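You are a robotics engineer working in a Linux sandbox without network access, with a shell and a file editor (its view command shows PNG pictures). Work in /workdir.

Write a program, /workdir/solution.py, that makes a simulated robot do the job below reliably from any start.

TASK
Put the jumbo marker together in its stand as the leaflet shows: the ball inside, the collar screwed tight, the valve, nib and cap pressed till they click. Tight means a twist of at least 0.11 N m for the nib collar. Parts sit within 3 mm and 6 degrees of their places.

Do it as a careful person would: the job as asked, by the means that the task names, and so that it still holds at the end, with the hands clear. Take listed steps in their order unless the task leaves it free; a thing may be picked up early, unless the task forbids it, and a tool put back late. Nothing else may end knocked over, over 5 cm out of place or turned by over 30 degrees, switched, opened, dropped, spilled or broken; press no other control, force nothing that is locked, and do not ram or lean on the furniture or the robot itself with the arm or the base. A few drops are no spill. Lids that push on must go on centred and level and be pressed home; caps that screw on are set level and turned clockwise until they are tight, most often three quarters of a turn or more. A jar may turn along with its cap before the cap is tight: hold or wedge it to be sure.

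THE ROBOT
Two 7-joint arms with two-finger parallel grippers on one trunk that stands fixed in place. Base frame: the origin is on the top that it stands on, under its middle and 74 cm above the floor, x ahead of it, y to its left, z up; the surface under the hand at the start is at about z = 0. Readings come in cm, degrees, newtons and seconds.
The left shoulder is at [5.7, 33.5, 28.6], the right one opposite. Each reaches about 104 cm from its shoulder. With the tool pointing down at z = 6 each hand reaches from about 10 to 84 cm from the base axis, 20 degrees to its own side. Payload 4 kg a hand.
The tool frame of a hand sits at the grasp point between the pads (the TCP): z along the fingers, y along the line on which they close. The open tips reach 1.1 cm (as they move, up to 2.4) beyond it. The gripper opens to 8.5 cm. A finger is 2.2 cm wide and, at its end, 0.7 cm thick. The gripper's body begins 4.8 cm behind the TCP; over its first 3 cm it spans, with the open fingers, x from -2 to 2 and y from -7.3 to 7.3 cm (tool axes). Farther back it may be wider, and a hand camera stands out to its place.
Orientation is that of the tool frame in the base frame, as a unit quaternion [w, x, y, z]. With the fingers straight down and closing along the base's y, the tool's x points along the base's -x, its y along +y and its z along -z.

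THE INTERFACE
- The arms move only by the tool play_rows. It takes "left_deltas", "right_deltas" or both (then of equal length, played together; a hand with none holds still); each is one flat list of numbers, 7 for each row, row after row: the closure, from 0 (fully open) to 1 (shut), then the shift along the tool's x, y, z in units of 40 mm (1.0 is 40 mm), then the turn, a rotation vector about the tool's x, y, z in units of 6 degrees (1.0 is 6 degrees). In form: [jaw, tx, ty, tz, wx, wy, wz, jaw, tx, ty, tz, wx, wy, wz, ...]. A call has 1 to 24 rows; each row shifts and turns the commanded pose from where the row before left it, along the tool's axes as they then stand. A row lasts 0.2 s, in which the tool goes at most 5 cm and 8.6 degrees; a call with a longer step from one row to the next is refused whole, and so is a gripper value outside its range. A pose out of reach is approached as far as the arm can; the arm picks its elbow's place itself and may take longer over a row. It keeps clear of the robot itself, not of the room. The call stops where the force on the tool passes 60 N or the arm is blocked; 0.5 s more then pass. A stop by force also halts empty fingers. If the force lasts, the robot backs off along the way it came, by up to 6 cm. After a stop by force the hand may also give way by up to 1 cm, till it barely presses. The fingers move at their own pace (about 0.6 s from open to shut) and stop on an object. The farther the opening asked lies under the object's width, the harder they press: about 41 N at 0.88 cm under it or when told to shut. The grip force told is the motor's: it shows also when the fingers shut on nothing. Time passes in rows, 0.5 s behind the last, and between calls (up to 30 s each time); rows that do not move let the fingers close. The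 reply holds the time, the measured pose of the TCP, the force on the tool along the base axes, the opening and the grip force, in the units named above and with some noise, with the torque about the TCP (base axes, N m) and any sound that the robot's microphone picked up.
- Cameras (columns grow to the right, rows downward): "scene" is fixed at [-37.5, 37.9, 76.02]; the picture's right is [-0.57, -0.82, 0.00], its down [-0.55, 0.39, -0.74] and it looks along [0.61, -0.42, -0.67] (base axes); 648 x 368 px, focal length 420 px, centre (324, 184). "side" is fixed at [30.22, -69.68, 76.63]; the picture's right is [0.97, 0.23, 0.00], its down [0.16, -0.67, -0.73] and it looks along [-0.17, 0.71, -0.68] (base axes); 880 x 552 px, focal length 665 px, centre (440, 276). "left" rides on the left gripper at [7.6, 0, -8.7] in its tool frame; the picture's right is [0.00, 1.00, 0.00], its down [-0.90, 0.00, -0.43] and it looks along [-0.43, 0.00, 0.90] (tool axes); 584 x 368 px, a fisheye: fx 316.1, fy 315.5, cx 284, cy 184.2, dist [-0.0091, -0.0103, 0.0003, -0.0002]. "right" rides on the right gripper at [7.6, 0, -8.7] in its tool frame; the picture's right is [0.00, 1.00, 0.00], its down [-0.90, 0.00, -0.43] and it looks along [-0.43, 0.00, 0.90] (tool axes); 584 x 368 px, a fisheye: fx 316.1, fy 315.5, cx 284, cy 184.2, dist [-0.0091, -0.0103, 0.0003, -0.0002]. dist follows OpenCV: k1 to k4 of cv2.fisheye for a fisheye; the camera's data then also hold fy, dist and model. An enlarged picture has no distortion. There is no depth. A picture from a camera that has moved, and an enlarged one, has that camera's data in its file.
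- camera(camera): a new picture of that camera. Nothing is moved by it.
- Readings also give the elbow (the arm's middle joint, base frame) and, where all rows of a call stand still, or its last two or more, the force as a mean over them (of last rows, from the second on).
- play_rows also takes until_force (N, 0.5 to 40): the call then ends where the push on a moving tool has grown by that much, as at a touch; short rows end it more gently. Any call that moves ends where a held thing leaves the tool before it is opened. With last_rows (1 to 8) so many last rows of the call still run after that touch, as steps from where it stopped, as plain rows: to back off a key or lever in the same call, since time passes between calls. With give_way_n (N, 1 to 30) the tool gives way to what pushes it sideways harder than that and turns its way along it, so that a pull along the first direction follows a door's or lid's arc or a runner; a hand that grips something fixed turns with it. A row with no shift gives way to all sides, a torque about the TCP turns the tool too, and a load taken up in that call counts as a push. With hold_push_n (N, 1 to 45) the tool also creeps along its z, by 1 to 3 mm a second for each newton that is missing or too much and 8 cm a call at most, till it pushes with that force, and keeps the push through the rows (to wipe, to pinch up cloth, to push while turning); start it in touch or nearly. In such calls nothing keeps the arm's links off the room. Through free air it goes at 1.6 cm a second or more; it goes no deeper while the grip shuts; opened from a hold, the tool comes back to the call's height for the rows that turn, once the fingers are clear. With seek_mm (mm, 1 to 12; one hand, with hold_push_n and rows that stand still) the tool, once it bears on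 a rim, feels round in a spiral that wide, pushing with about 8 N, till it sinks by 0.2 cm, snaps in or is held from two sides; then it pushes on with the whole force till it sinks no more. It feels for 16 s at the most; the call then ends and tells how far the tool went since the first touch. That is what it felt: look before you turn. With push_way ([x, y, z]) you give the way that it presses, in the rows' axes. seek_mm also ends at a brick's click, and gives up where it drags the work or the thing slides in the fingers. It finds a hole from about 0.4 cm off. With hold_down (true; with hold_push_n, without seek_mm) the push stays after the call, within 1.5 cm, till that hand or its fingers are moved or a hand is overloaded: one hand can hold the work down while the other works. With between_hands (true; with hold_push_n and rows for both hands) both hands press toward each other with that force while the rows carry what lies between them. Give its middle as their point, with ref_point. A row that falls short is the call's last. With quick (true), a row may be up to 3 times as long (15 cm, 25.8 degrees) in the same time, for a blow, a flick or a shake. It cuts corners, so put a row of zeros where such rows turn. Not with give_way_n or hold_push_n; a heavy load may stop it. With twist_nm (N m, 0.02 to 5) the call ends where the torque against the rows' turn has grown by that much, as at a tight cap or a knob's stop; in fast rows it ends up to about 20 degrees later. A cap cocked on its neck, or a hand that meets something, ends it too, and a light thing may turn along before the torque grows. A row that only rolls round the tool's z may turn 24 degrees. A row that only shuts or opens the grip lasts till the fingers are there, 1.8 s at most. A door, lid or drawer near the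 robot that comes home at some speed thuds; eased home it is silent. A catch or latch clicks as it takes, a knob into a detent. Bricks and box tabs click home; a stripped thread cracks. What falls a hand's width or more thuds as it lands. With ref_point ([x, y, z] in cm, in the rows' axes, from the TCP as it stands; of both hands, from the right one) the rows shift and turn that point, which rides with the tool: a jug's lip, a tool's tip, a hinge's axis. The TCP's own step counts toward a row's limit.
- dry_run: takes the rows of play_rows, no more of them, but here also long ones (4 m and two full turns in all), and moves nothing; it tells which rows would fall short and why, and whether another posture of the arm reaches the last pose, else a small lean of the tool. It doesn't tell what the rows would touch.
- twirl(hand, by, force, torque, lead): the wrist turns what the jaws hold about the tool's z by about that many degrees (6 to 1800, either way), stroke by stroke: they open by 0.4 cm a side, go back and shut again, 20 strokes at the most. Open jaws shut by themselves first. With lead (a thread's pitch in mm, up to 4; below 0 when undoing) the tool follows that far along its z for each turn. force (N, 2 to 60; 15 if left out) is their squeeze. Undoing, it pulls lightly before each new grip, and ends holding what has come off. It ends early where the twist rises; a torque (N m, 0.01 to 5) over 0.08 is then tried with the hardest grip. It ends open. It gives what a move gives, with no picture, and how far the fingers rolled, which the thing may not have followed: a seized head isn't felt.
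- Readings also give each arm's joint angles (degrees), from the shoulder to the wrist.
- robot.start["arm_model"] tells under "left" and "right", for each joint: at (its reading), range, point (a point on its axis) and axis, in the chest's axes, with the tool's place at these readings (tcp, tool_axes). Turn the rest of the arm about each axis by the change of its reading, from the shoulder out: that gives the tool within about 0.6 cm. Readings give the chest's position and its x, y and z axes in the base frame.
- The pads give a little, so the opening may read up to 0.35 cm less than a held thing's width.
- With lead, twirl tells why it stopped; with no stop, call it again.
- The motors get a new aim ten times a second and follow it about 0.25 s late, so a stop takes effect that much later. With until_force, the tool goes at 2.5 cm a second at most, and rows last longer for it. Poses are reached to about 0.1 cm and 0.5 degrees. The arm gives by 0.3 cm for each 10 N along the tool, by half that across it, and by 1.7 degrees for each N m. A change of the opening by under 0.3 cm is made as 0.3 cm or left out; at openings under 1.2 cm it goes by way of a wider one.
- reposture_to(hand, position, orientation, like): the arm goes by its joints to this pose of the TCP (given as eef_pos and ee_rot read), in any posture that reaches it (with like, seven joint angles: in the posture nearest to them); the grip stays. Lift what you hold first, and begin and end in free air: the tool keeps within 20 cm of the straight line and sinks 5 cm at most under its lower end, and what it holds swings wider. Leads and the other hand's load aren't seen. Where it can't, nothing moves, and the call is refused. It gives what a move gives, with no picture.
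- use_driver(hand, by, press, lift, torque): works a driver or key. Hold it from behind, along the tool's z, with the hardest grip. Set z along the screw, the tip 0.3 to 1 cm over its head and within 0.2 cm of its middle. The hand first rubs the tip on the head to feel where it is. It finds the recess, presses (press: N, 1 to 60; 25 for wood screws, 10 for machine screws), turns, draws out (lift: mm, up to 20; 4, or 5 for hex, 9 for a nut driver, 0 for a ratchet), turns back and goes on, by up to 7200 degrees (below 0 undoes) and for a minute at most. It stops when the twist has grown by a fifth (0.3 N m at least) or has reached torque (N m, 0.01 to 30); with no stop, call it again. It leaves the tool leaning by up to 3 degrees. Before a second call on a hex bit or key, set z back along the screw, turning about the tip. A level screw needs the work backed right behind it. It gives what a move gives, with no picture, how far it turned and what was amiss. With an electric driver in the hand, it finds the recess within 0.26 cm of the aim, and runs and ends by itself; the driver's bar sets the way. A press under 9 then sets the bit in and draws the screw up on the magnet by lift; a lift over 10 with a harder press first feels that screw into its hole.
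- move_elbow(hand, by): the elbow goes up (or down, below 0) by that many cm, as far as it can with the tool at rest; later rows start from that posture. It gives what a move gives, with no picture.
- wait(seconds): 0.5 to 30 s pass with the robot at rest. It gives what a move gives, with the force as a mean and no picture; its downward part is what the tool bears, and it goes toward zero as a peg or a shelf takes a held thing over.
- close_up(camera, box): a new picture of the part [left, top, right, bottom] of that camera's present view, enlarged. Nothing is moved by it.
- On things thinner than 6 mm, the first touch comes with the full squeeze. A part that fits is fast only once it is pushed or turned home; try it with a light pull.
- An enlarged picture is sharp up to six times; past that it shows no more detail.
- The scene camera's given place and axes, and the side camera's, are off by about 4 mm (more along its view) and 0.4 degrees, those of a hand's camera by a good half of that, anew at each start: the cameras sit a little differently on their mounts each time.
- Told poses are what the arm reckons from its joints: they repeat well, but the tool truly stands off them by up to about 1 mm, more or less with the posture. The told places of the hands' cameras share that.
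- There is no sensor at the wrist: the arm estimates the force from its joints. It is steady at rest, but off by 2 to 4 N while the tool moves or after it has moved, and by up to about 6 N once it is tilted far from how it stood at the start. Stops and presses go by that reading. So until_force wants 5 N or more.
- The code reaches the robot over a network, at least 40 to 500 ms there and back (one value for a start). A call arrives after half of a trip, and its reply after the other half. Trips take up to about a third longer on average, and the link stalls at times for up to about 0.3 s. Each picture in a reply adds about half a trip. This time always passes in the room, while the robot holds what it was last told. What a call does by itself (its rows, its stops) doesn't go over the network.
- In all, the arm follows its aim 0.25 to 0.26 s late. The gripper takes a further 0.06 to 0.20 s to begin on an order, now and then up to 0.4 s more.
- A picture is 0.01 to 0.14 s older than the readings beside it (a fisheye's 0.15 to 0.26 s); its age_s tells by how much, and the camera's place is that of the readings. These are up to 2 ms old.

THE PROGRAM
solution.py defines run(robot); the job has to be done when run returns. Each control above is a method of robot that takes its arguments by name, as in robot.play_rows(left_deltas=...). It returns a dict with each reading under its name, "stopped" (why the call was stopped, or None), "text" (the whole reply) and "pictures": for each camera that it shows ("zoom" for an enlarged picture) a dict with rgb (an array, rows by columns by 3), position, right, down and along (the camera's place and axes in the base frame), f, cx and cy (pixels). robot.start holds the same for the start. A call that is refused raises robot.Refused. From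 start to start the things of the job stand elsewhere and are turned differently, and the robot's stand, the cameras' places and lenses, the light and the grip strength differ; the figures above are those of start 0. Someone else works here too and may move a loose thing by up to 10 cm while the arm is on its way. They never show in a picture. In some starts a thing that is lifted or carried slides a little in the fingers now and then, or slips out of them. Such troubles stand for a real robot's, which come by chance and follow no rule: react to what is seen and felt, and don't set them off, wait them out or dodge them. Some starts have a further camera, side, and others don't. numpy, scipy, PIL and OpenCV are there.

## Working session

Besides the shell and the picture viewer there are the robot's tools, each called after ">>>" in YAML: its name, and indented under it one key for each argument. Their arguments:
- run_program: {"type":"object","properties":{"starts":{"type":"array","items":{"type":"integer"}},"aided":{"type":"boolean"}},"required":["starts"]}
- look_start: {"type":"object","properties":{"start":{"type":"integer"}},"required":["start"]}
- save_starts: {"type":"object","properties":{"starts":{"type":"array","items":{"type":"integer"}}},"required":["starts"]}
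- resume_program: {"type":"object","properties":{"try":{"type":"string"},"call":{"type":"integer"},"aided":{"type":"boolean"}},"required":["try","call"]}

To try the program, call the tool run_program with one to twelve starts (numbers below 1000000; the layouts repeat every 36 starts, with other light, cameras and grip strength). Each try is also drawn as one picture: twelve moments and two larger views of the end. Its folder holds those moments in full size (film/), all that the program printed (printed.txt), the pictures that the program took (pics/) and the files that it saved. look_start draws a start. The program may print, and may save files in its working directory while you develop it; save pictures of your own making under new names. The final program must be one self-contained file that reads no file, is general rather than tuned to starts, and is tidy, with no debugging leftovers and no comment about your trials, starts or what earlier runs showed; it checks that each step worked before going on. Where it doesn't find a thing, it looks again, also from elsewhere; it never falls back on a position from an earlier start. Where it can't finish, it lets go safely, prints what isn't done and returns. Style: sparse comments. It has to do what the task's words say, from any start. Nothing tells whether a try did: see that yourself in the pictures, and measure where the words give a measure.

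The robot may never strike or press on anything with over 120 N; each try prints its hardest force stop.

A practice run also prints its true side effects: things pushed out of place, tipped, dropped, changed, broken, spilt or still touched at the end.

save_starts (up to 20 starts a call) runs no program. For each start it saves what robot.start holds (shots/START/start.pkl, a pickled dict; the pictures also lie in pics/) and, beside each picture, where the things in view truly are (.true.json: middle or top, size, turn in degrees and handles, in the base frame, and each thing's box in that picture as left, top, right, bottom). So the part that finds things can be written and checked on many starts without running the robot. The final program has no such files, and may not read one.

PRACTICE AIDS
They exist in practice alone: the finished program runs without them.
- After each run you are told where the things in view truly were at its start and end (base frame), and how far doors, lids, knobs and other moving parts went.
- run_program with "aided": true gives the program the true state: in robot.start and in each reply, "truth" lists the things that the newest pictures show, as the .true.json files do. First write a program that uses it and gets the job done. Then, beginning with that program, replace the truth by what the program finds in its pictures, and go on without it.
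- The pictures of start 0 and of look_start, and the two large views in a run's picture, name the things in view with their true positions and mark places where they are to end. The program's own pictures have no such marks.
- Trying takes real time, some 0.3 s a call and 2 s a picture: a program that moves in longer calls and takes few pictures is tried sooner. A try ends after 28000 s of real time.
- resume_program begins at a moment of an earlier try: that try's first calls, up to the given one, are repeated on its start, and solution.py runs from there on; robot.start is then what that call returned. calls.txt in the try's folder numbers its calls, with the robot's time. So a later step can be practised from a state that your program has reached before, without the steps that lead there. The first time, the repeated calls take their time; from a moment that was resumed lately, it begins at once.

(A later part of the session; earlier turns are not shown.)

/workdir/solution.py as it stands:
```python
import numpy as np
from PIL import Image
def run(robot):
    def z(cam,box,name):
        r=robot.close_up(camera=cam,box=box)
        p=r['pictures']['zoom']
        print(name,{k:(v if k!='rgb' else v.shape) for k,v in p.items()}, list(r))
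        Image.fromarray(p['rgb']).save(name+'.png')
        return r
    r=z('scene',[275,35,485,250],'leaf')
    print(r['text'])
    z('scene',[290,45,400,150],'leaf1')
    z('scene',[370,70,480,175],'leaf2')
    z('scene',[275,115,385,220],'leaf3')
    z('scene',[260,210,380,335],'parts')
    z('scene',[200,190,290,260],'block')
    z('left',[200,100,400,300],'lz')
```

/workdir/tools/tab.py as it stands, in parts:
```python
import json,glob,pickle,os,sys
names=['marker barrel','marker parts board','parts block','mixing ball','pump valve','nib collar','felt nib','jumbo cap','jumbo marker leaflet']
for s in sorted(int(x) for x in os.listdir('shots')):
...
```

```bash
cd /workdir; ls runs/004_start2; cat > tools/m.py <<'E'
import sys
from PIL import Image
out=sys.argv[1]; n=int(sys.argv[2]); ims=[Image.open(f).convert('RGB') for f in sys.argv[3:]]
w=max(i.width for i in ims); h=max(i.height for i in ims)
W=Image.new('RGB',(w*n,h*((len(ims)+n-1)//n)))
for i,im in enumerate(ims): W.paste(im,(w*(i%n),h*(i//n)))
W.save(out)
E
python3 tools/m.py /tmp/a.png 2 runs/004_start2/pics/00[1-6]_zoom.png; cat runs/004_start2/calls.txt
```

```text
block.png
calls.txt
film
film.png
leaf.png
leaf1.png
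leaf2.png
leaf3.png
lz.png
parts.png
pics
printed.txt
solution.py
1 0.2 s close_up
2 0.8 s close_up
3 1.5 s close_up
4 2.1 s close_up
5 2.7 s close_up
6 3.4 s close_up
7 4.0 s close_up
```

View /tmp/a.png

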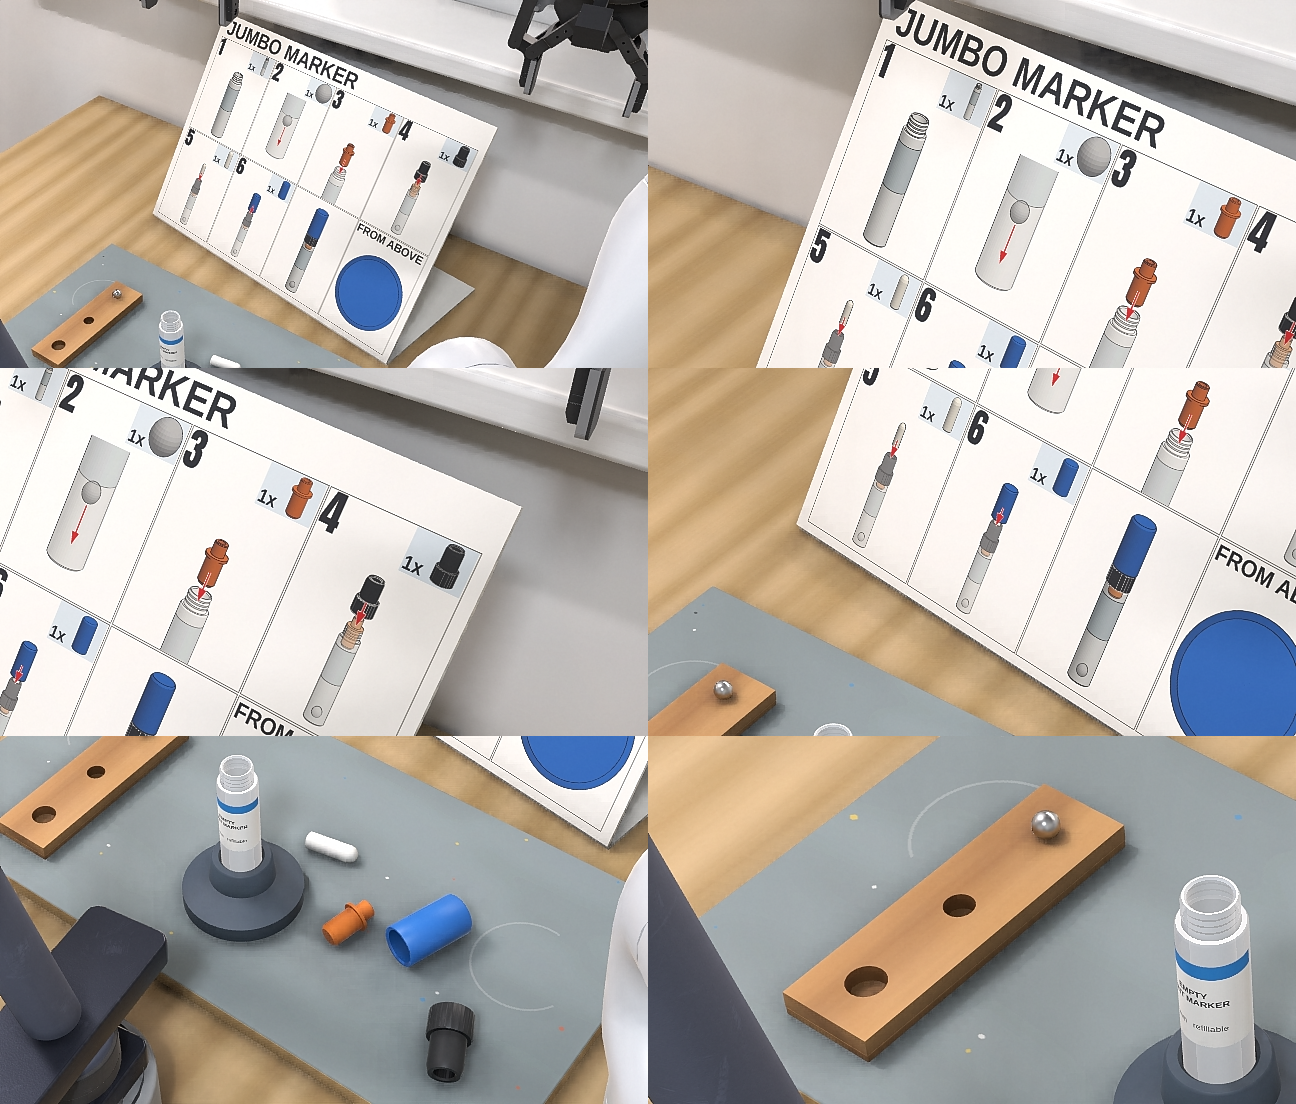

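```bash
cd /workdir; mkdir -p src; cat > src/base0.py <<'E'
import math, pickle
import numpy as np, cv2
from scipy.spatial.transform import Rotation as Rot
from PIL import Image
np.set_printoptions(precision=2,suppress=True,linewidth=160)
def unit(v):
    v=np.asarray(v,float); return v/np.linalg.norm(v)
def q2R(q): return Rot.from_quat([q[1],q[2],q[3],q[0]]).as_matrix()
def R2q(R):
    x,y,z,w=Rot.from_matrix(R).as_quat(); return [float(w),float(x),float(y),float(z)]
def frame(z,x):
    z=unit(z); x=np.asarray(x,float); x=unit(x-z*(x@z)); return np.column_stack([x,np.cross(z,x),z])
def az(a,el=0):
    a=math.radians(a); el=math.radians(el); return np.array([math.cos(a)*math.cos(el),math.sin(a)*math.cos(el),math.sin(el)])
class B:
    def __init__(s,robot):
        s.r=robot; s.last=robot.start; s.jaw={'left':0,'right':0}; s.n=0; s.truth={}
        s.note(robot.start)
    def note(s,r):
        if 'left_eef_pos' in r: s.last=r
        for t in r.get('truth',[]) or []: s.truth[t['name']]=t
        return r
    def pose(s,h): return np.array(s.last[h+'_eef_pos']),q2R(s.last[h+'_ee_rot'])
    def rows(s,h,p,R,jaw=None,step=4.0,turn=7.0):
        p0,R0=s.pose(h)
        if R is None: R=R0
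        jaw=s.jaw[h] if jaw is None else jaw
        rv=Rot.from_matrix(R0.T@R).as_rotvec()
        n=max(1,math.ceil(np.linalg.norm(p-p0)/step),math.ceil(np.degrees(np.linalg.norm(rv))/turn))
        out=[]
        for i in range(n):
            Ri=R0@Rot.from_rotvec(rv*i/n).as_matrix()
            out.append([jaw,*(Ri.T@(p-p0)/n/4),*(np.degrees(rv)/n/6)])
        return out
    def play(s,h,rows,**k):
        for i in range(0,len(rows),24):
            r=s.note(s.r.play_rows(**{h+'_deltas':[float(v) for x in rows[i:i+24] for v in x]},**k))
            s.jaw[h]=rows[-1][0]
            if r['stopped']: break
        return r
    def go(s,h,p,R=None,jaw=None,step=4.0,turn=7.0,**k):
        p=np.array(p,float)
        r=s.play(h,s.rows(h,p,R,jaw,step,turn),**k); s.show(h,r,'go',p); return r
    def show(s,h,r,tag='',p=None):
        print(tag,h,'t',r['time_s'],'pos',r[h+'_eef_pos'],'err',None if p is None else np.array(r[h+'_eef_pos'])-p,'F',r[h+'_contact_force'],'M',r[h+'_moment'],'gap',r[h+'_finger_gap'],r[h+'_grip_force'],'q',r[h+'_joint angles'],'STOP' if r['stopped'] else '',r['stopped'] or '')
        ex=[l for l in r['text'].split('\n') if not l.startswith(('left_','right_','time_s','chest'))]
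        if ex: print('   >>',ex)
    def grip(s,h,j):
        r=s.play(h,[[j,0,0,0,0,0,0]]); s.show(h,r,'grip'); return r
    def pic(s,c): return s.note(s.r.camera(camera=c))['pictures'][c]
    def project(s,pc,P):
        P=np.asarray(P,float)-pc['position']; x,y,z=P@pc['right'],P@pc['down'],P@pc['along']
        if pc.get('model')=='fisheye':
            r=np.hypot(x,y); t=np.arctan2(r,z); k=pc['dist']; td=t*(1+k[0]*t**2+k[1]*t**4+k[2]*t**6+k[3]*t**8)
            return np.stack([pc['cx']+pc['f']*td*x/r,pc['cy']+pc['fy']*td*y/r],-1)
        return np.stack([pc['cx']+pc['f']*x/z,pc['cy']+pc['f']*y/z],-1)
    def zoom(s,c,P,rad,pc=None):
        pc=pc or s.pic(c)
        u=s.project(pc,P); w=rad*pc['f']/np.linalg.norm(np.asarray(P)-pc['position'])
        H,W=pc['rgb'].shape[:2]
        box=[int(max(0,u[0]-w)),int(max(0,u[1]-w)),int(min(W,u[0]+w)),int(min(H,u[1]+w))]
        try: return s.note(s.r.close_up(camera=c,box=box))['pictures']['zoom']
        except s.r.Refused as e: print('zoom refused',box,e)
E
cat > src/e1.py <<'E'
def run(robot):
    b=B(robot)
    print(robot.start['truth'][:2])
    D=frame([0,0,-1],[-1,0,0])
    r=b.go('right',[28,-14,30],D); print(r['text']); print(list(r), list(r['pictures']))
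    try:
        r=robot.dry_run(right_deltas=[0,0,0,5,0,0,0, 0,0,0,0,0,0,20,0,0,0,0,0,15,0]); print(r)
    except robot.Refused as e: print('REF',e)
    b.go('left',[30,30,40],D)
    r=b.go('right',[18,-12,14],D)
    pc=b.pic('right')
    for n in ['pump valve','nib collar','jumbo cap','felt nib']:
        b.zoom('right',b.truth[n]['centre'],3.2,pc)
    for j in [0.2,0.4,0.6,0.8,0.9,1.0]:
        b.grip('right',j)
    for k in range(3): b.go('right',b.pose('right')[0]+[0.03,0,0])
    r=b.go('right',[25,-12,30],D,jaw=0)
    try:
        r=b.note(robot.reposture_to(hand='right',position=[20,-10,28],orientation=R2q(frame(az(120),[0,0,1])))); b.show('right',r,'repo')
    except robot.Refused as e: print('REF',e)
    b.pic('scene'); b.pic('side'); b.pic('right')
E
cat src/base0.py src/e1.py > solution.py
```

```text
(no output)
```

>>> run_program:
  starts: [2]
  aided: true

```text
start 2: the program ran to its end; ended at 28 s after 23 calls; force stops 0; side effects: none; picture: runs/005_start2/film.png
truly, at the start (base frame, cm): mixing ball middle [28.0, 13.7, 2.9], turned -98.0 degrees; pump valve middle [19.3, -7.7, 2.1], turned -150.0 degrees; nib collar middle [13.6, -17.3, 2.5], turned -109.0 degrees; felt nib middle [24.8, -3.6, 1.8], turned -178.0 degrees; jumbo cap middle [20.8, -12.7, 2.6], turned 63.0 degrees; jumbo marker leaflet middle [50.2, -2.4, 13.3], turned -107.0 degrees; gift box middle [42.1, -67.6, 36.6], turned -98.0 degrees; marker barrel middle [18.8, -0.2, 7.4], turned -98.0 degrees; parts block middle [22.9, 14.4, 1.8], turned -98.0 degrees; marker stand middle [18.8, -0.2, 3.2], turned -98.0 degrees; marker parts board middle [22.8, -0.7, 0.6], turned -98.0 degrees; window handle middle [69.9, 1.3, 68.7], turned to 0.0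 degrees (shut 0.0, open 90.0)
truly, at the end (base frame, cm): mixing ball middle [28.0, 13.7, 2.9], turned -98.0 degrees; pump valve middle [19.3, -7.7, 2.1], turned -150.0 degrees; nib collar middle [13.6, -17.3, 2.5], turned -109.0 degrees; felt nib middle [24.8, -3.6, 1.8], turned -178.0 degrees; jumbo cap middle [20.8, -12.7, 2.6], turned 63.0 degrees; marker barrel middle [18.8, -0.2, 7.4], turned -98.0 degrees; marker stand middle [18.8, -0.2, 3.2], turned -98.0 degrees; marker parts board middle [22.8, -0.7, 0.6], turned -98.0 degrees; parts block middle [22.9, 14.4, 1.8], turned -98.0 degrees; jumbo marker leaflet middle [50.2, -2.4, 13.3], turned -107.0 degrees
truly, parts that move: window handle turns from 0 (shut) to 90 (open) degrees: 0 at the start, 0 to 0 on the way, 0 at the end
t joints allow a turn about the tool's z of: [290.0, -160.0]"]
grip right t 14.0 pos [17.89, -11.97, 14.05] err None F [0.5, 1.7, -0.4] M [-0.13, 0.1, 0.05] gap 3.45 0.1 q [4.2, 20.0, -68.3, 134.5, 28.3, 41.6, 86.7]  
   >> ["right joints allow a turn about the tool's z of: [290.0, -160.0]"]
grip right t 15.4 pos [17.89, -11.97, 14.05] err None F [0.6, 1.8, -0.4] M [-0.13, 0.09, 0.07] gap 1.71 0.1 q [4.2, 20.0, -68.3, 134.5, 28.3, 41.6, 86.7]  
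   >> ["right joints allow a turn about the tool's z of: [290.0, -160.0]"]
grip right t 16.7 pos [17.89, -11.97, 14.04] err None F [0.7, 1.6, -0.3] M [-0.11, 0.11, 0.08] gap 0.84 0.1 q [4.2, 20.0, -68.3, 134.5, 28.3, 41.6, 86.7]  
   >> ["right joints allow a turn about the tool's z of: [290.0, -160.0]"]
grip right t 17.9 pos [17.89, -11.97, 14.04] err None F [0.6, 1.6, -0.4] M [-0.13, 0.11, 0.07] gap 0.0 23.0 q [4.3, 20.0, -68.3, 134.5, 28.4, 41.6, 86.7]  
   >> ["right joints allow a turn about the tool's z of: [290.0, -160.0]"]
go right t 19.0 pos [17.98, -11.92, 14.04] err [0.06 0.05 0.  ] F [0.3, 1.1, -0.4] M [-0.12, 0.07, -0.02] gap 0.0 23.4 q [4.3, 20.1, -68.1, 134.4, 28.5, 41.7, 86.7]  
   >> ["right joints allow a turn about the tool's z of: [290.0, -160.0]"]
go right t 20.0 pos [17.97, -11.92, 14.03] err [-0.04  0.   -0.01] F [0.3, 1.0, -0.5] M [-0.1, 0.08, -0.02] gap 0.0 23.8 q [4.3, 20.1, -68.1, 134.4, 28.5, 41.6, 86.7]  
   >> ["right joints allow a turn about the tool's z of: [290.0, -160.0]"]
go right t 21.1 pos [17.97, -11.92, 14.03] err [-0.03  0.    0.  ] F [0.5, 1.0, -0.5] M [-0.11, 0.1, -0.03] gap 0.0 22.9 q [4.3, 20.1, -68.1, 134.4, 28.5, 41.6, 86.7]  
   >> ["right joints allow a turn about the tool's z of: [290.0, -160.0]"]
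go right t 23.2 pos [25.06, -12.05, 30.09] err [ 0.06 -0.05  0.09] F [-0.3, 0.9, -1.7] M [0.01, -0.03, -0.04] gap 8.52 0.0 q [-35.5, 16.3, -98.9, 108.5, 16.8, 74.6, 111.7]  
   >> ["right joints allow a turn about the tool's z of: [310.0, -120.0]"]
repo right t 26.5 pos [19.99, -10.51, 26.6] err None F [-0.8, 2.2, -4.6] M [0.5, 0.49, -0.18] gap 8.52 0.2 q [-50.6, 68.1, -80.1, 129.8, -11.3, 47.9, 114.6] STOP stopped (right hand): the arm was blocked (upper arm on something outside); the commanded pose is now the measured one
   >> ['the right upper arm leant on something, up to 51 N', 'hardest press of base, trunk or arm so far: 49 N', 'stops so far: 1', 'stopped (right hand): the arm was blocked (upper arm on something outside); the commanded pose is now the measured one']
```

```bash
cd /workdir; head -c 5500 runs/005_start2/printed.txt; ls runs/005_start2/pics; cat runs/005_start2/calls.txt | cut -c1-150
```

```text
[{'name': 'mixing ball', 'centre': [28.0, 13.7, 2.9], 'size': [1.2, 1.2, 1.2], 'yaw': -98.0, 'tilt': 0, 'foot_top_z': [2.3, 3.5]}, {'name': 'pump valve', 'centre': [19.3, -7.7, 2.1], 'size': [2.0, 2.0, 3.4], 'yaw': -150.0, 'tilt': 83, 'foot_top_z': [0.8, 3.5]}]
go right t 2.3 pos [27.95, -14.0, 29.97] err [-0.05  0.   -0.03] F [0.7, 0.7, -1.2] M [-0.07, -0.15, 0.02] gap 8.52 0.1 q [-37.0, 19.5, -97.3, 107.7, 20.1, 75.8, 114.1]  
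   >> ["right joints allow a turn about the tool's z of: [310.0, -120.0]"]
time_s: 2.3
left_eef_pos: [36.88, 7.45, 38.86]
left_ee_rot: [0.0, -0.001, 1.0, 0.0]
left_contact_force: [0.0, 0.5, 0.1]
left_moment: [-0.07, 0.03, 0.0]
left_finger_gap: 8.52
left_grip_force: 0.1
left_joint angles: [42.2, 11.8, 3.5, 78.1, -0.7, 90.1, 141.2]
left_elbow: [12.81, 27.6, 69.81]
right_eef_pos: [27.95, -14.0, 29.97]
right_ee_rot: [0.001, 0.0, 1.0, -0.001]
right_contact_force: [0.7, 0.7, -1.2]
right_moment: [-0.07, -0.15, 0.02]
right_finger_gap: 8.52
right_grip_force: 0.1
right_joint angles: [-37.0, 19.5, -97.3, 107.7, 20.1, 75.8, 114.1]
right_elbow: [16.0, -42.11, 68.5]
right joints allow a turn about the tool's z of: [310.0, -120.0]
chest position: [-0.0, 0.01, 28.58]
chest axes: [[1.0, 0.0, 0.0], [0.0, 1.0, 0.0], [0.0, 0.0, 1.0]]
['stopped', 'text', 'time_s', 'left_eef_pos', 'left_ee_rot', 'left_contact_force', 'left_moment', 'left_finger_gap', 'left_grip_force', 'left_joint angles', 'left_elbow', 'right_eef_pos', 'right_ee_rot', 'right_contact_force', 'right_moment', 'right_finger_gap', 'right_grip_force', 'right_joint angles', 'right_elbow', "right joints allow a turn about the tool's z of", 'chest position', 'chest axes', 'truth', 'pictures'] []
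{'stopped': None, 'text': 'right hand would fall short: row 3 (row 3: joint 4 at its end (1 is at the shoulder); short by 0.0 cm and 73.0 degrees; no clear posture reaches the last pose from here; it does with the tool turned by [0.0, 0.0, 15.0] degrees about the base axes)', 'right hand would fall short': 'row 3 (row 3: joint 4 at its end (1 is at the shoulder); short by 0.0 cm and 73.0 degrees; no clear posture reaches the last pose from here; it does with the tool turned by [0.0, 0.0, 15.0] degrees about the base axes)', 'truth': [{'name': 'mixing ball', 'centre': [28.0, 13.7, 2.9], 'size': [1.2, 1.2, 1.2], 'yaw': -98.0, 'tilt': 0, 'foot_top_z': [2.3, 3.5]}, {'name': 'pump valve', 'centre': [19.3, -7.7, 2.1], 'size': [2.0, 2.0, 3.4], 'yaw': -150.0, 'tilt': 83, 'foot_top_z': [0.8, 3.5]}, {'name': 'nib collar', 'centre': [13.6, -17.3, 2.5], 'size': [2.8, 2.8, 4.0], 'yaw': -109.0, 'tilt': 99, 'foot_top_z': [0.6, 4.5]}, {'name': 'felt nib', 'centre': [24.8, -3.6, 1.8], 'size': [1.2, 1.2, 3.6], 'yaw': -178.0, 'tilt': 90, 'foot_top_z': [1.1, 2.5]}, {'name': 'jumbo cap', 'centre': [20.8, -12.7, 2.6], 'size': [2.8, 2.8, 4.9], 'yaw': 63.0, 'tilt': 90, 'foot_top_z': [0.8, 4.4]}, {'name': 'marker barrel', 'centre': [18.8, -0.2, 7.4], 'size': [2.6, 2.6, 11.2], 'yaw': -98.0, 'tilt': 0, 'foot_top_z': [1.8, 13.0]}, {'name': 'marker stand', 'centre': [18.8, -0.2, 3.2], 'size': [8.0, 8.0, 3.9], 'yaw': -98.0, 'tilt': 0, 'foot_top_z': [1.2, 5.1]}, {'name': 'marker parts board', 'centre': [22.8, -0.7, 0.6], 'size': [48.0, 24.0, 1.2], 'yaw': -98.0, 'tilt': 0, 'foot_top_z': [0.0, 1.2]}, {'name': 'jumbo marker leaflet', 'centre': [50.2, -2.4, 13.3], 'size': [42.0, 19.3, 26.5], 'yaw': -107.0, 'tilt': 0, 'foot_top_z': [0.0, 26.5]}, {'name': 'parts block', 'centre': [22.9, 14.4, 1.8], 'size':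 [4.4, 15.0, 1.2], 'yaw': -98.0, 'tilt': 0, 'foot_top_z': [1.2, 2.4]}, {'name': 'window handle', 'centre': [69.9, 1.3, 68.7], 'handles': [[69.1, 1.4, 64.8]], 'moves': 'turns', 'axis': [-0.99, 0.14, 0.0], 'pivot': [73.3, 0.8, 72.8], 'now': 0.0, 'shut_open': [0.0, 90.0]}], 'pictures': {}}
go left t 5.4 pos [30.05, 29.89, 39.99] err [ 0.05 -0.11 -0.01] F [-0.6, -0.6, -1.8] M [0.13, -0.16, 0.03] gap 8.52 0.1 q [27.1, -10.7, 15.5, 98.6, 2.8, 91.7, 168.1]  
   >> ["left joints allow a turn about the tool's z of: [10.0, -360.0]"]
go right t 7.3 pos [17.87, -11.99, 14.05] err [-0.13  0.01  0.05] F [0.6, 1.8, 0.0] M [-0.11, 0.08, 0.08] gap 8.52 0.1 q [4.6, 20.0, -68.1, 134.4, 28.4, 41.8, 86.5]  
   >> ["right joints allow a turn about the tool's z of: [290.0, -160.0]"]
grip right t 11.3 pos [17.89, -11.97, 14.06] err None F [0.5, 1.6, -0.5] M [-0.09, 0.07, 0.08] gap 6.84 0.0 q [4.2, 19.9, -68.3, 134.5, 28.3, 41.6, 86.7]  
   >> ["right joints allow a turn about the tool's z of: [290.0, -160.0]"]
grip right t 12.6 pos [17.89, -11.97, 14.05] err None F [0.6, 1.6, -0.5] M [-0.12, 0.09, 0.08] gap 5.13 0.1 q [4.2, 20.0, -68.3, 134.5, 28.3, 41.6, 86.7]  
   >> ["right joints allow a turn about the tool's z of: [290.0, -160.0]"]
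grip right t 14.0 pos [17.89, -11.97, 14.05] err None F [0.5, 1.7, -0.4] M [-0.13, 0.1, 0.05] gap 3.45 0.1 q [4.2, 20.0, -68.3, 134.5, 28.3, 41.6, 86.7]  
   >> ["right joints allow a turn about the tool's z of: [290.0, -160.0]"]
grip right t 15.4 pos [17.89, -11.97, 14.05] err None F [0.6, 1.8, -0.4] M [-0.13, 0.09, 0.07] gap 1.71 0.1 q [4.2, 20.0, -68.3, 134.5, 28.3, 41.6, 86.7]  
   >> ["right joints allow a turn about the tool's z of: [290.0, -160.0]"]
grip right t 16.7 pos [17.89, -11.97, 14.04] err None F [0.7, 1.6, -0.3] M [-0.11, 0.11, 0.08] gap 0.84 0.1 q [4.2, 20.0, -68.3, 134.5, 28.3, 41.6, 86.7]  
   >> ["right joints allow a turn about the tool's z of: [290.0, -160.0]"]
grip right t 17.9 pos [17.89, -11.97, 14.04] err None F [0.6, 1.6, -0.4] M [-0.13, 0.11, 000_left.json
000_left.png
000_right.json
000_right.png
000_scene.json
000_scene.png
000_side.json
000_side.png
006_right.json
006_right.png
007_zoom.json
007_zoom.png
008_zoom.json
008_zoom.png
009_zoom.json
009_zoom.png
010_zoom.json
010_zoom.png
025_scene.json
025_scene.png
026_side.json
026_side.png
027_right.json
027_right.png
1 2.3 s play_rows
2 2.6 s dry_run
3 5.4 s play_rows
4 7.3 s play_rows
5 7.6 s camera
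6 8.2 s close_up
7 8.7 s close_up
8 9.2 s close_up
9 9.7 s close_up
10 11.3 s play_rows
11 12.6 s play_rows
12 14.0 s play_rows
13 15.4 s play_rows
14 16.7 s play_rows
15 17.9 s play_rows
16 19.0 s play_rows
17 20.0 s play_rows
18 21.1 s play_rows
19 23.2 s play_rows
20 26.5 s reposture_to
21 26.9 s camera
22 27.4 s camera
23 27.9 s camera
```

View /workdir/runs/005_start2/film.png

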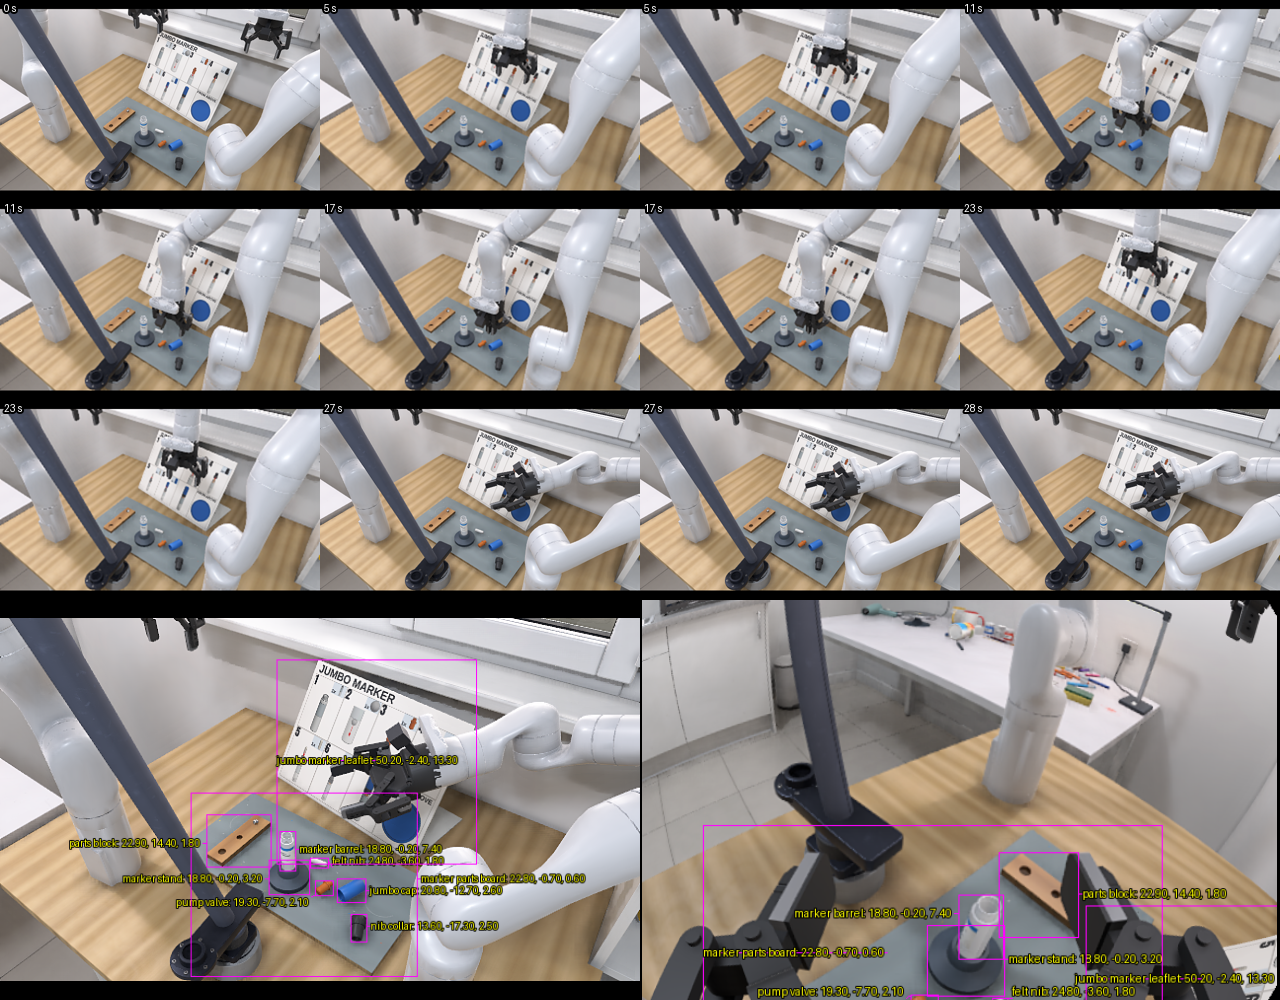

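```bash
cd /workdir; python3 tools/m.py /tmp/a.png 3 runs/005_start2/pics/006_right.png runs/005_start2/pics/00[7-9]_zoom.png runs/005_start2/pics/010_zoom.png runs/005_start2/pics/026_side.png; cat runs/005_start2/pics/007_zoom.json
```

```text
{"position": [10.26, -12.05, 22.97], "right": [0.0008, 1.0, -0.0011], "down": [0.9038, -0.0003, 0.428], "along": [0.428, -0.0013, -0.9038], "f": 2004.8, "cx": -101.4, "cy": 363.5, "age_s": 0.232}
```

View /tmp/a.png

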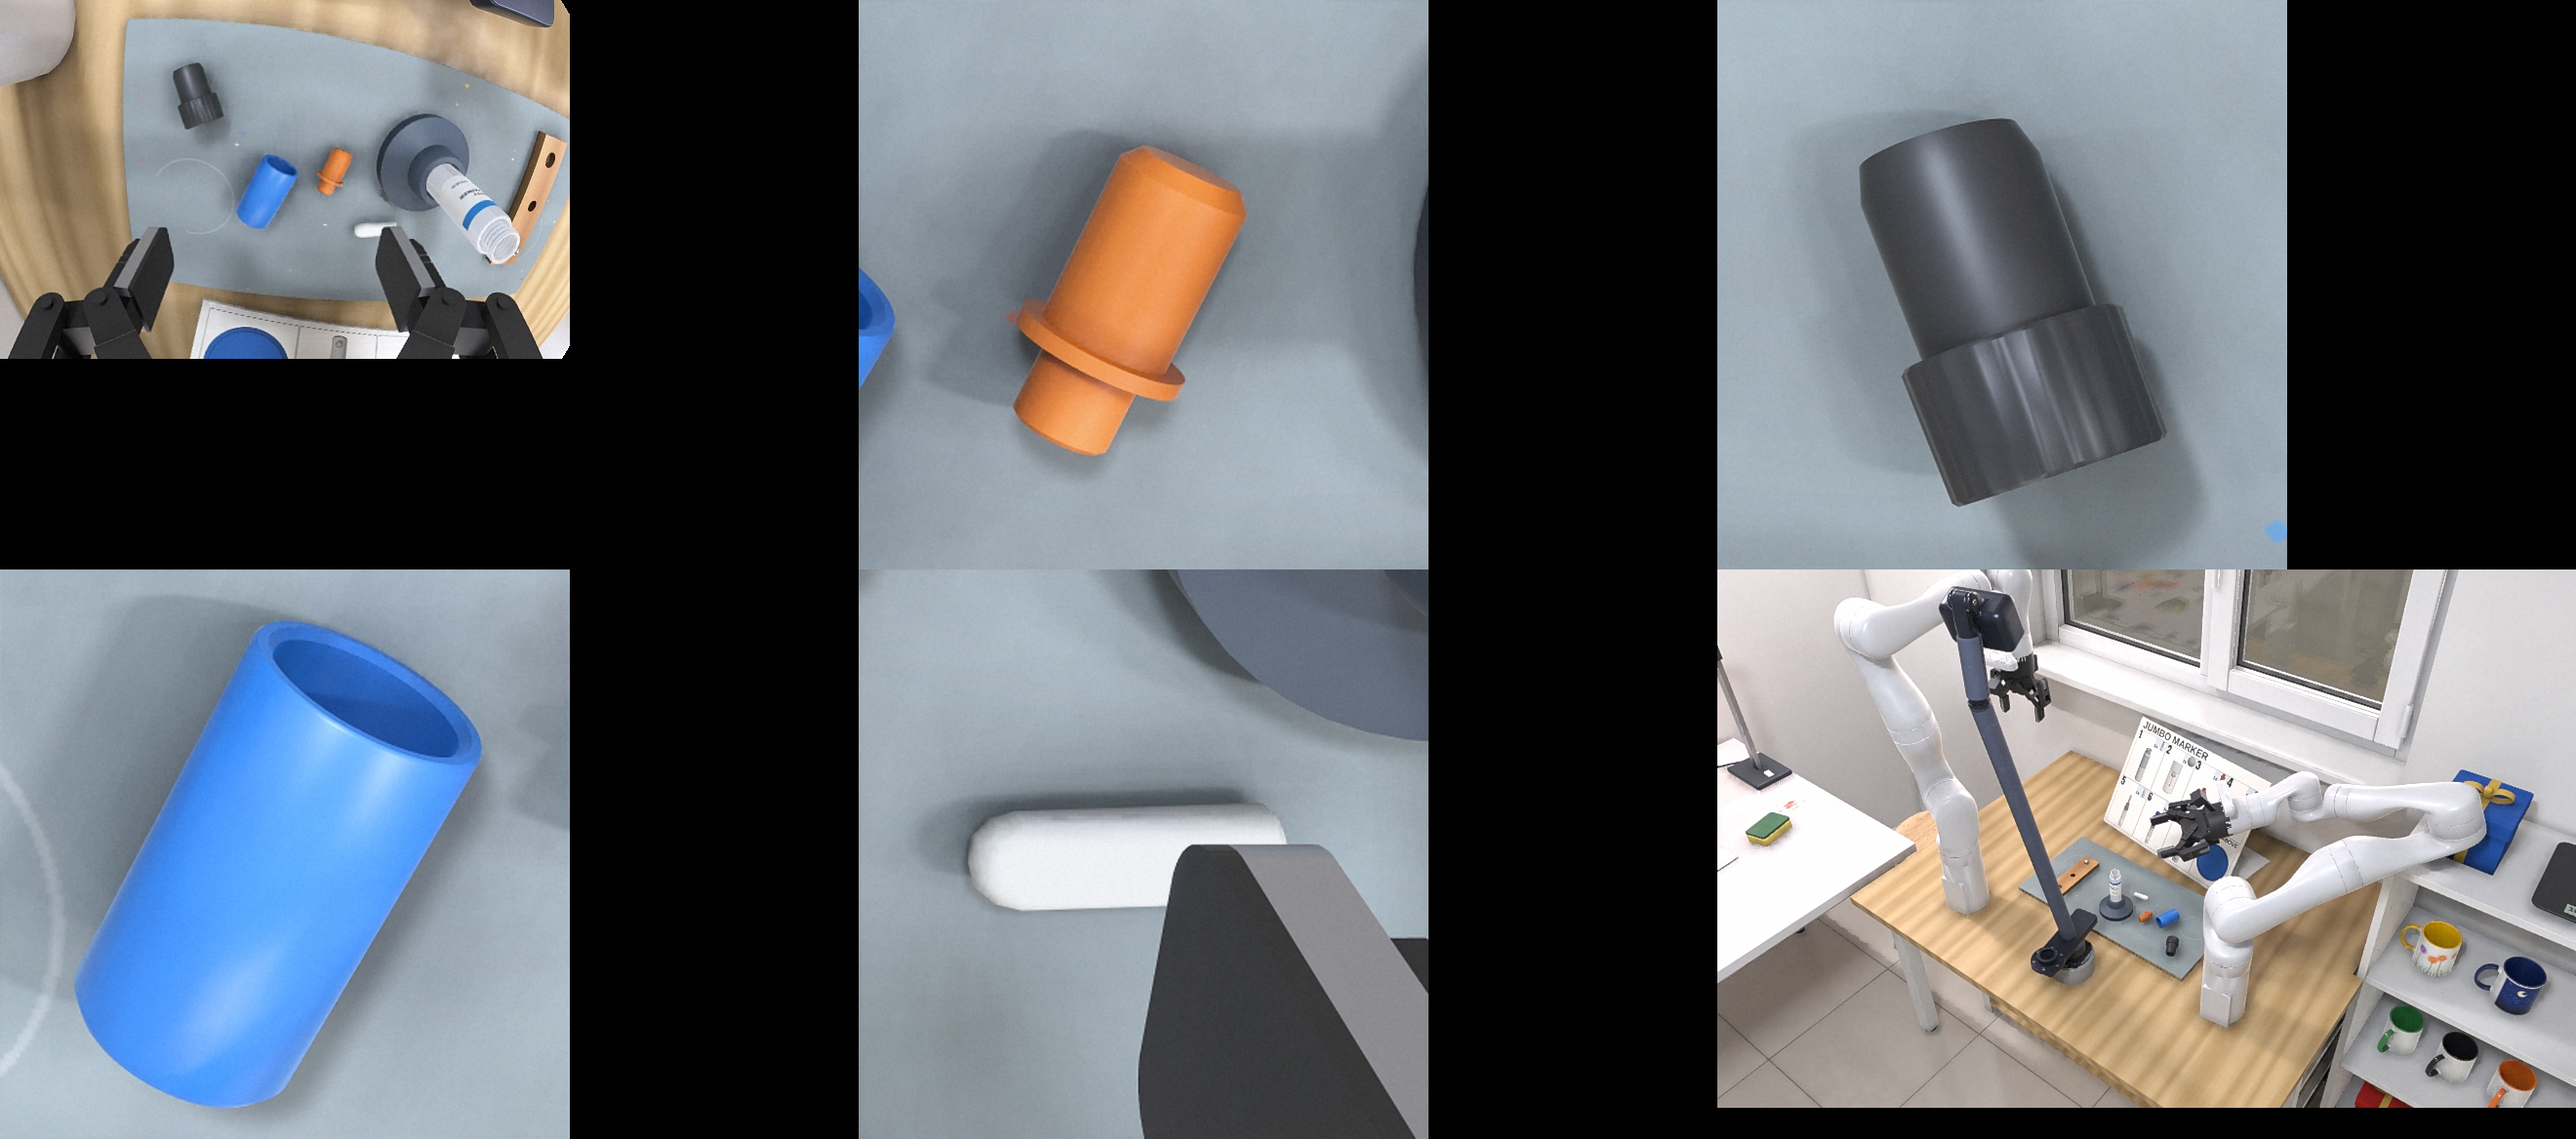

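```bash
cd /workdir; cat > tools/tr.py <<'E'
import json,glob,pickle,os,sys,numpy as np
def truth(s):
    T={}
    for f in glob.glob(f'/workdir/shots/{s}/pics/*.true.json'):
        for t in json.load(open(f))['things']: T[t['name']]=t
    return T
def start(s): return pickle.load(open(f'/workdir/shots/{s}/start.pkl','rb'))
def bframe(s):
    T=truth(s); a=np.radians(T['marker barrel']['yaw']+90)
    R=np.array([[np.cos(a),-np.sin(a),0],[np.sin(a),np.cos(a),0],[0,0,1]])
    o=np.array(T['marker barrel']['centre'])*[1,1,0]
    return o,R
E
cat > /tmp/x.py <<'E'
import sys; sys.path.insert(0,'/workdir/tools')
from tr import *
np.set_printoptions(precision=1,suppress=True)
for s in list(range(38))+[72,73]:
    T=truth(s); o,R=bframe(s)
    f=lambda n:(R.T@(np.array(T[n]['centre'])-o)) if n in T else None
    print(s,'yaw',T['marker barrel']['yaw'],'gift',f('gift box'),T.get('gift box',{}).get('yaw'),'win',f('window handle'),'leaf',f('jumbo marker leaflet'),T['jumbo marker leaflet']['yaw']-T['marker barrel']['yaw'],'ball',f('mixing ball'),'base',R.T@-o)
E
python3 /tmp/x.py
```

```text
0 yaw -78.0 gift None None win None leaf [34.2  4.4 13.3] 1.0 ball [ 7.1 15.1  2.9] base [-18.3  -0.5   0. ]
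1 yaw -94.0 gift None None win None leaf [30.6  4.7 13.3] 8.0 ball [ 7.2 15.   2.9] base [-19.8  -2.9   0. ]
2 yaw -98.0 gift [ 32.5 -63.5  36.6] -98.0 win [50.4  8.6 68.7] leaf [31.4  2.2 13.3] -9.0 ball [ 7.2 15.   2.9] base [-18.6  -2.4   0. ]
3 yaw -85.0 gift [ 32.6 -63.4  36.6] -85.0 win [50.3  8.9 68.7] leaf [33.8  5.2 13.3] 0.0 ball [ 7.1 15.   2.9] base [-15.4   0.2   0. ]
4 yaw -94.0 gift None None win None leaf [ 31.9 -10.1  13.3] 5.0 ball [ 7.2 15.   2.9] base [-20.4  -8.9   0. ]
5 yaw -88.0 gift [ 32.7 -63.4  36.6] -88.0 win None leaf [32.4 -5.9 13.3] 9.0 ball [ 7.1 15.   2.9] base [-18.5   0.8   0. ]
6 yaw -121.0 gift None None win None leaf [33.1  2.8 13.3] 3.0 ball [ 7.2 15.   2.9] base [-15.   -7.8   0. ]
7 yaw -35.0 gift None None win None leaf [31.1 -5.8 13.3] -4.0 ball [ 7.2 15.   2.9] base [-4.3 35.3  0. ]
8 yaw -97.0 gift None None win None leaf [32.3  2.9 13.3] 3.0 ball [ 7.2 15.1  2.9] base [-18.3  -0.3   0. ]
9 yaw -103.0 gift None None win None leaf [32.  -2.7 13.3] -9.0 ball [ 7.1 15.   2.9] base [-22.1  -5.5   0. ]
10 yaw -100.0 gift None None win None leaf [32.4  5.5 13.3] 9.0 ball [ 7.2 15.   2.9] base [-19.1  -0.1   0. ]
11 yaw -91.0 gift None None win None leaf [32.2  8.7 13.3] 3.0 ball [ 7.  15.   2.9] base [-21.   -5.2   0. ]
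12 yaw -43.0 gift None None win None leaf [30.9  6.7 13.3] -7.0 ball [ 7.2 15.   2.9] base [-3.2 31.1  0. ]
13 yaw -88.0 gift None None win None leaf [31.8 -5.9 13.3] -4.0 ball [ 7.1 15.1  2.9] base [-21.3  -9.1   0. ]
14 yaw -103.0 gift None None win None leaf [32.1 -3.9 13.3] 10.0 ball [ 7.3 14.9  2.9] base [-19.9 -11.9   0. ]
15 yaw -36.0 gift None None win None leaf [31.8  5.2 13.3] 9.0 ball [ 7.1 15.1  2.9] base [-3.8 31.2  0. ]
16 yaw -90.0 gift [ 32.6 -63.5  36.6] -90.0 win None leaf [34.2  3.9 13.3] 4.0 ball [ 7.2 15.   2.9] base [-15.5  -1.6   0. ]
17 yaw -95.0 gift None None win None leaf [31.5  2.5 13.3] 5.0 ball [ 7.1 15.1  2.9] base [-19.5  -2.4   0. ]
18 yaw -88.0 gift [ 32.8 -63.3  36.6] -88.0 win None leaf [31.5  6.7 13.3] 5.0 ball [ 7.1 15.1  2.9] base [-18.6  -0.5   0. ]
19 yaw -90.0 gift None None win None leaf [31.8  2.2 13.3] -10.0 ball [ 7.2 15.   2.9] base [-17.4  -4.3   0. ]
20 yaw -97.0 gift [ 33.1 -63.2  36.6] -97.0 win None leaf [30.2  8.  13.3] -4.0 ball [ 7.1 15.1  2.9] base [-18.5  -0.2   0. ]
21 yaw -93.0 gift [ 32.3 -63.6  36.6] -93.0 win None leaf [34.3  6.  13.3] -3.0 ball [ 7.3 15.   2.9] base [-14.5  -1.6   0. ]
22 yaw -91.0 gift None None win None leaf [30.9 -3.7 13.3] -3.0 ball [ 7.2 15.   2.9] base [-20.1  -7.3   0. ]
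23 yaw -82.0 gift None None win None leaf [32.8 -0.1 13.3] -7.0 ball [ 7.3 15.   2.9] base [-16.   -0.8   0. ]
24 yaw -100.0 gift None None win None leaf [30.3 -7.9 13.3] -1.0 ball [ 7.3 14.9  2.9] base [-20.7  -7.1   0. ]
25 yaw -95.0 gift None None win None leaf [30.2  4.9 13.3] -1.0 ball [ 7.1 15.1  2.9] base [-18.5  -7.4   0. ]
26 yaw -82.0 gift [ 33.  -63.2  36.6] -82.0 win None leaf [31.7  0.4 13.3] -10.0 ball [ 7.1 15.1  2.9] base [-15.4   3.    0. ]
27 yaw -81.0 gift [ 32.9 -63.2  36.6] -81.0 win [50.3  8.9 68.7] leaf [30.4  6.4 13.3] -4.0 ball [ 7.  15.1  2.9] base [-17.2   9.6   0. ]
28 yaw -104.0 gift None None win None leaf [31.4  1.8 13.3] 5.0 ball [ 7.3 14.9  2.9] base [-20.6  -4.5   0. ]
29 yaw -104.0 gift None None win None leaf [32.  -3.1 13.3] 3.0 ball [ 7.1 15.1  2.9] base [-21.6  -6.7   0. ]
30 yaw -104.0 gift [ 31.9 -63.8  36.6] -104.0 win None leaf [34.1  4.2 13.3] -2.0 ball [ 7.3 14.9  2.9] base [-17.9 -11.5   0. ]
31 yaw -80.0 gift [ 32.5 -63.5  36.6] -80.0 win None leaf [31.4 11.6 13.3] -5.0 ball [ 7.3 15.   2.9] base [-15.9  16.5   0. ]
32 yaw -89.0 gift [ 32.3 -63.7  36.6] -89.0 win None leaf [32.3 -2.3 13.3] -1.0 ball [ 7.3 15.   2.9] base [-20.   -3.8   0. ]
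33 yaw -99.0 gift None None win None leaf [32.9 -3.3 13.3] -3.0 ball [ 7.1 15.   2.9] base [-18.1   1.3   0. ]
34 yaw -84.0 gift None None win [50.3  8.8 68.7] leaf [32.2  6.9 13.3] -7.0 ball [ 7.1 15.   2.9] base [-18.7  -1.9   0. ]
35 yaw -99.0 gift None None win None leaf [32.3 -1.5 13.3] -4.0 ball [ 7.1 15.   2.9] base [-18.6  -2.6   0. ]
36 yaw -78.0 gift None None win None leaf [34.2  4.4 13.3] 1.0 ball [ 7.1 15.1  2.9] base [-18.3  -0.5   0. ]
37 yaw -94.0 gift None None win None leaf [30.6  4.7 13.3] 8.0 ball [ 7.2 15.   2.9] base [-19.8  -2.9   0. ]
72 yaw -78.0 gift None None win [50.4  9.  68.7] leaf [34.2  4.4 13.3] 1.0 ball [ 7.1 15.1  2.9] base [-18.3  -0.5   0. ]
73 yaw -94.0 gift None None win None leaf [30.6  4.7 13.3] 8.0 ball [ 7.2 15.   2.9] base [-19.8  -2.9   0. ]
```

```bash
cd /workdir; cat > tools/ov.py <<'E'
import sys; sys.path.insert(0,'/workdir/tools')
from tr import *
import cv2
def proj(pc,P):
    P=np.asarray(P,float)-pc['position']; x,y,z=P@pc['right'],P@pc['down'],P@pc['along']
    if pc.get('model')=='fisheye':
        r=np.hypot(x,y); t=np.arctan2(r,z); k=pc['dist']; td=t*(1+k[0]*t**2+k[1]*t**4+k[2]*t**6+k[3]*t**8)
        return np.stack([pc['cx']+pc['f']*td*x/r,pc['cy']+pc['fy']*td*y/r],-1),z
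    return np.stack([pc['cx']+pc['f']*x/z,pc['cy']+pc['f']*y/z],-1),z
def line(im,pc,a,b,col,k=1):
    P=np.linspace(a,b,40); u,z=proj(pc,P); u=u[z>3]
    if len(u)>1: cv2.polylines(im,[np.int32((u*k-0.5)*8)],False,col,1,cv2.LINE_AA,3)
def box(im,pc,lo,hi,o,R,col,k=1):
    C=[np.array([x,y,z]) for x in(lo[0],hi[0]) for y in(lo[1],hi[1]) for z in(lo[2],hi[2])]
    for i in range(8):
        for j in(1,2,4):
            if not i&j: line(im,pc,o+R@C[i],o+R@C[i|j],col,k)
def circ(im,pc,c,ax,r,col,k=1):
    ax=np.array(ax,float);ax/=np.linalg.norm(ax);u=np.cross(ax,[1,.3,.2]);u/=np.linalg.norm(u);v=np.cross(ax,u);t=np.linspace(0,2*np.pi,50)[:,None]
    p,z=proj(pc,np.array(c)+r*(np.cos(t)*u+np.sin(t)*v)); cv2.polylines(im,[np.int32((p*k-0.5)*8)],True,col,1,cv2.LINE_AA,3)
def rotz(a):
    a=np.radians(a); return np.array([[np.cos(a),-np.sin(a),0],[np.sin(a),np.cos(a),0],[0,0,1]])
E
cat > /tmp/x.py <<'E'
import sys; sys.path.insert(0,'/workdir/tools')
from ov import *
ims=[]
for s,c in [(2,'side'),(8,'side'),(7,'side'),(15,'side')]:
    pc=start(s)['pictures'][c]; o,R=bframe(s); im=pc['rgb'].copy(); T=truth(s)
    box(im,pc,[42,-50,17],[55,60,21],o,R,(255,0,0))
    box(im,pc,[16,-120,0],[46,-53,31],o,R,(0,160,0))
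    box(im,pc,[-30,-52,-1],[46,60,0],o,R,(0,0,255))
    L=T['jumbo marker leaflet']; lo=np.array(L['centre'])*[1,1,0]; LR=rotz(L['yaw']+90)
    for a,b in [([-9.65,-21,0],[-9.65,21,0]),([-9.65,-21,0],[9.65,-21,26.5]),([-9.65,21,0],[9.65,21,26.5]),([9.65,21,26.5],[9.65,-21,26.5])]: line(im,pc,lo+LR@a,lo+LR@b,(255,0,255))
    box(im,pc,[-9,-3,8],[8,3,10],np.zeros(3),np.eye(3),(255,255,0))
    line(im,pc,[0,0,10],[-10,0,80],(255,255,0))
    ims.append(cv2.resize(im,(880,552)))
cv2.imwrite('/tmp/a.png',np.vstack([np.hstack(ims[:2]),np.hstack(ims[2:])])[...,::-1])
E
python3 /tmp/x.py
```

```text
(no output)
```

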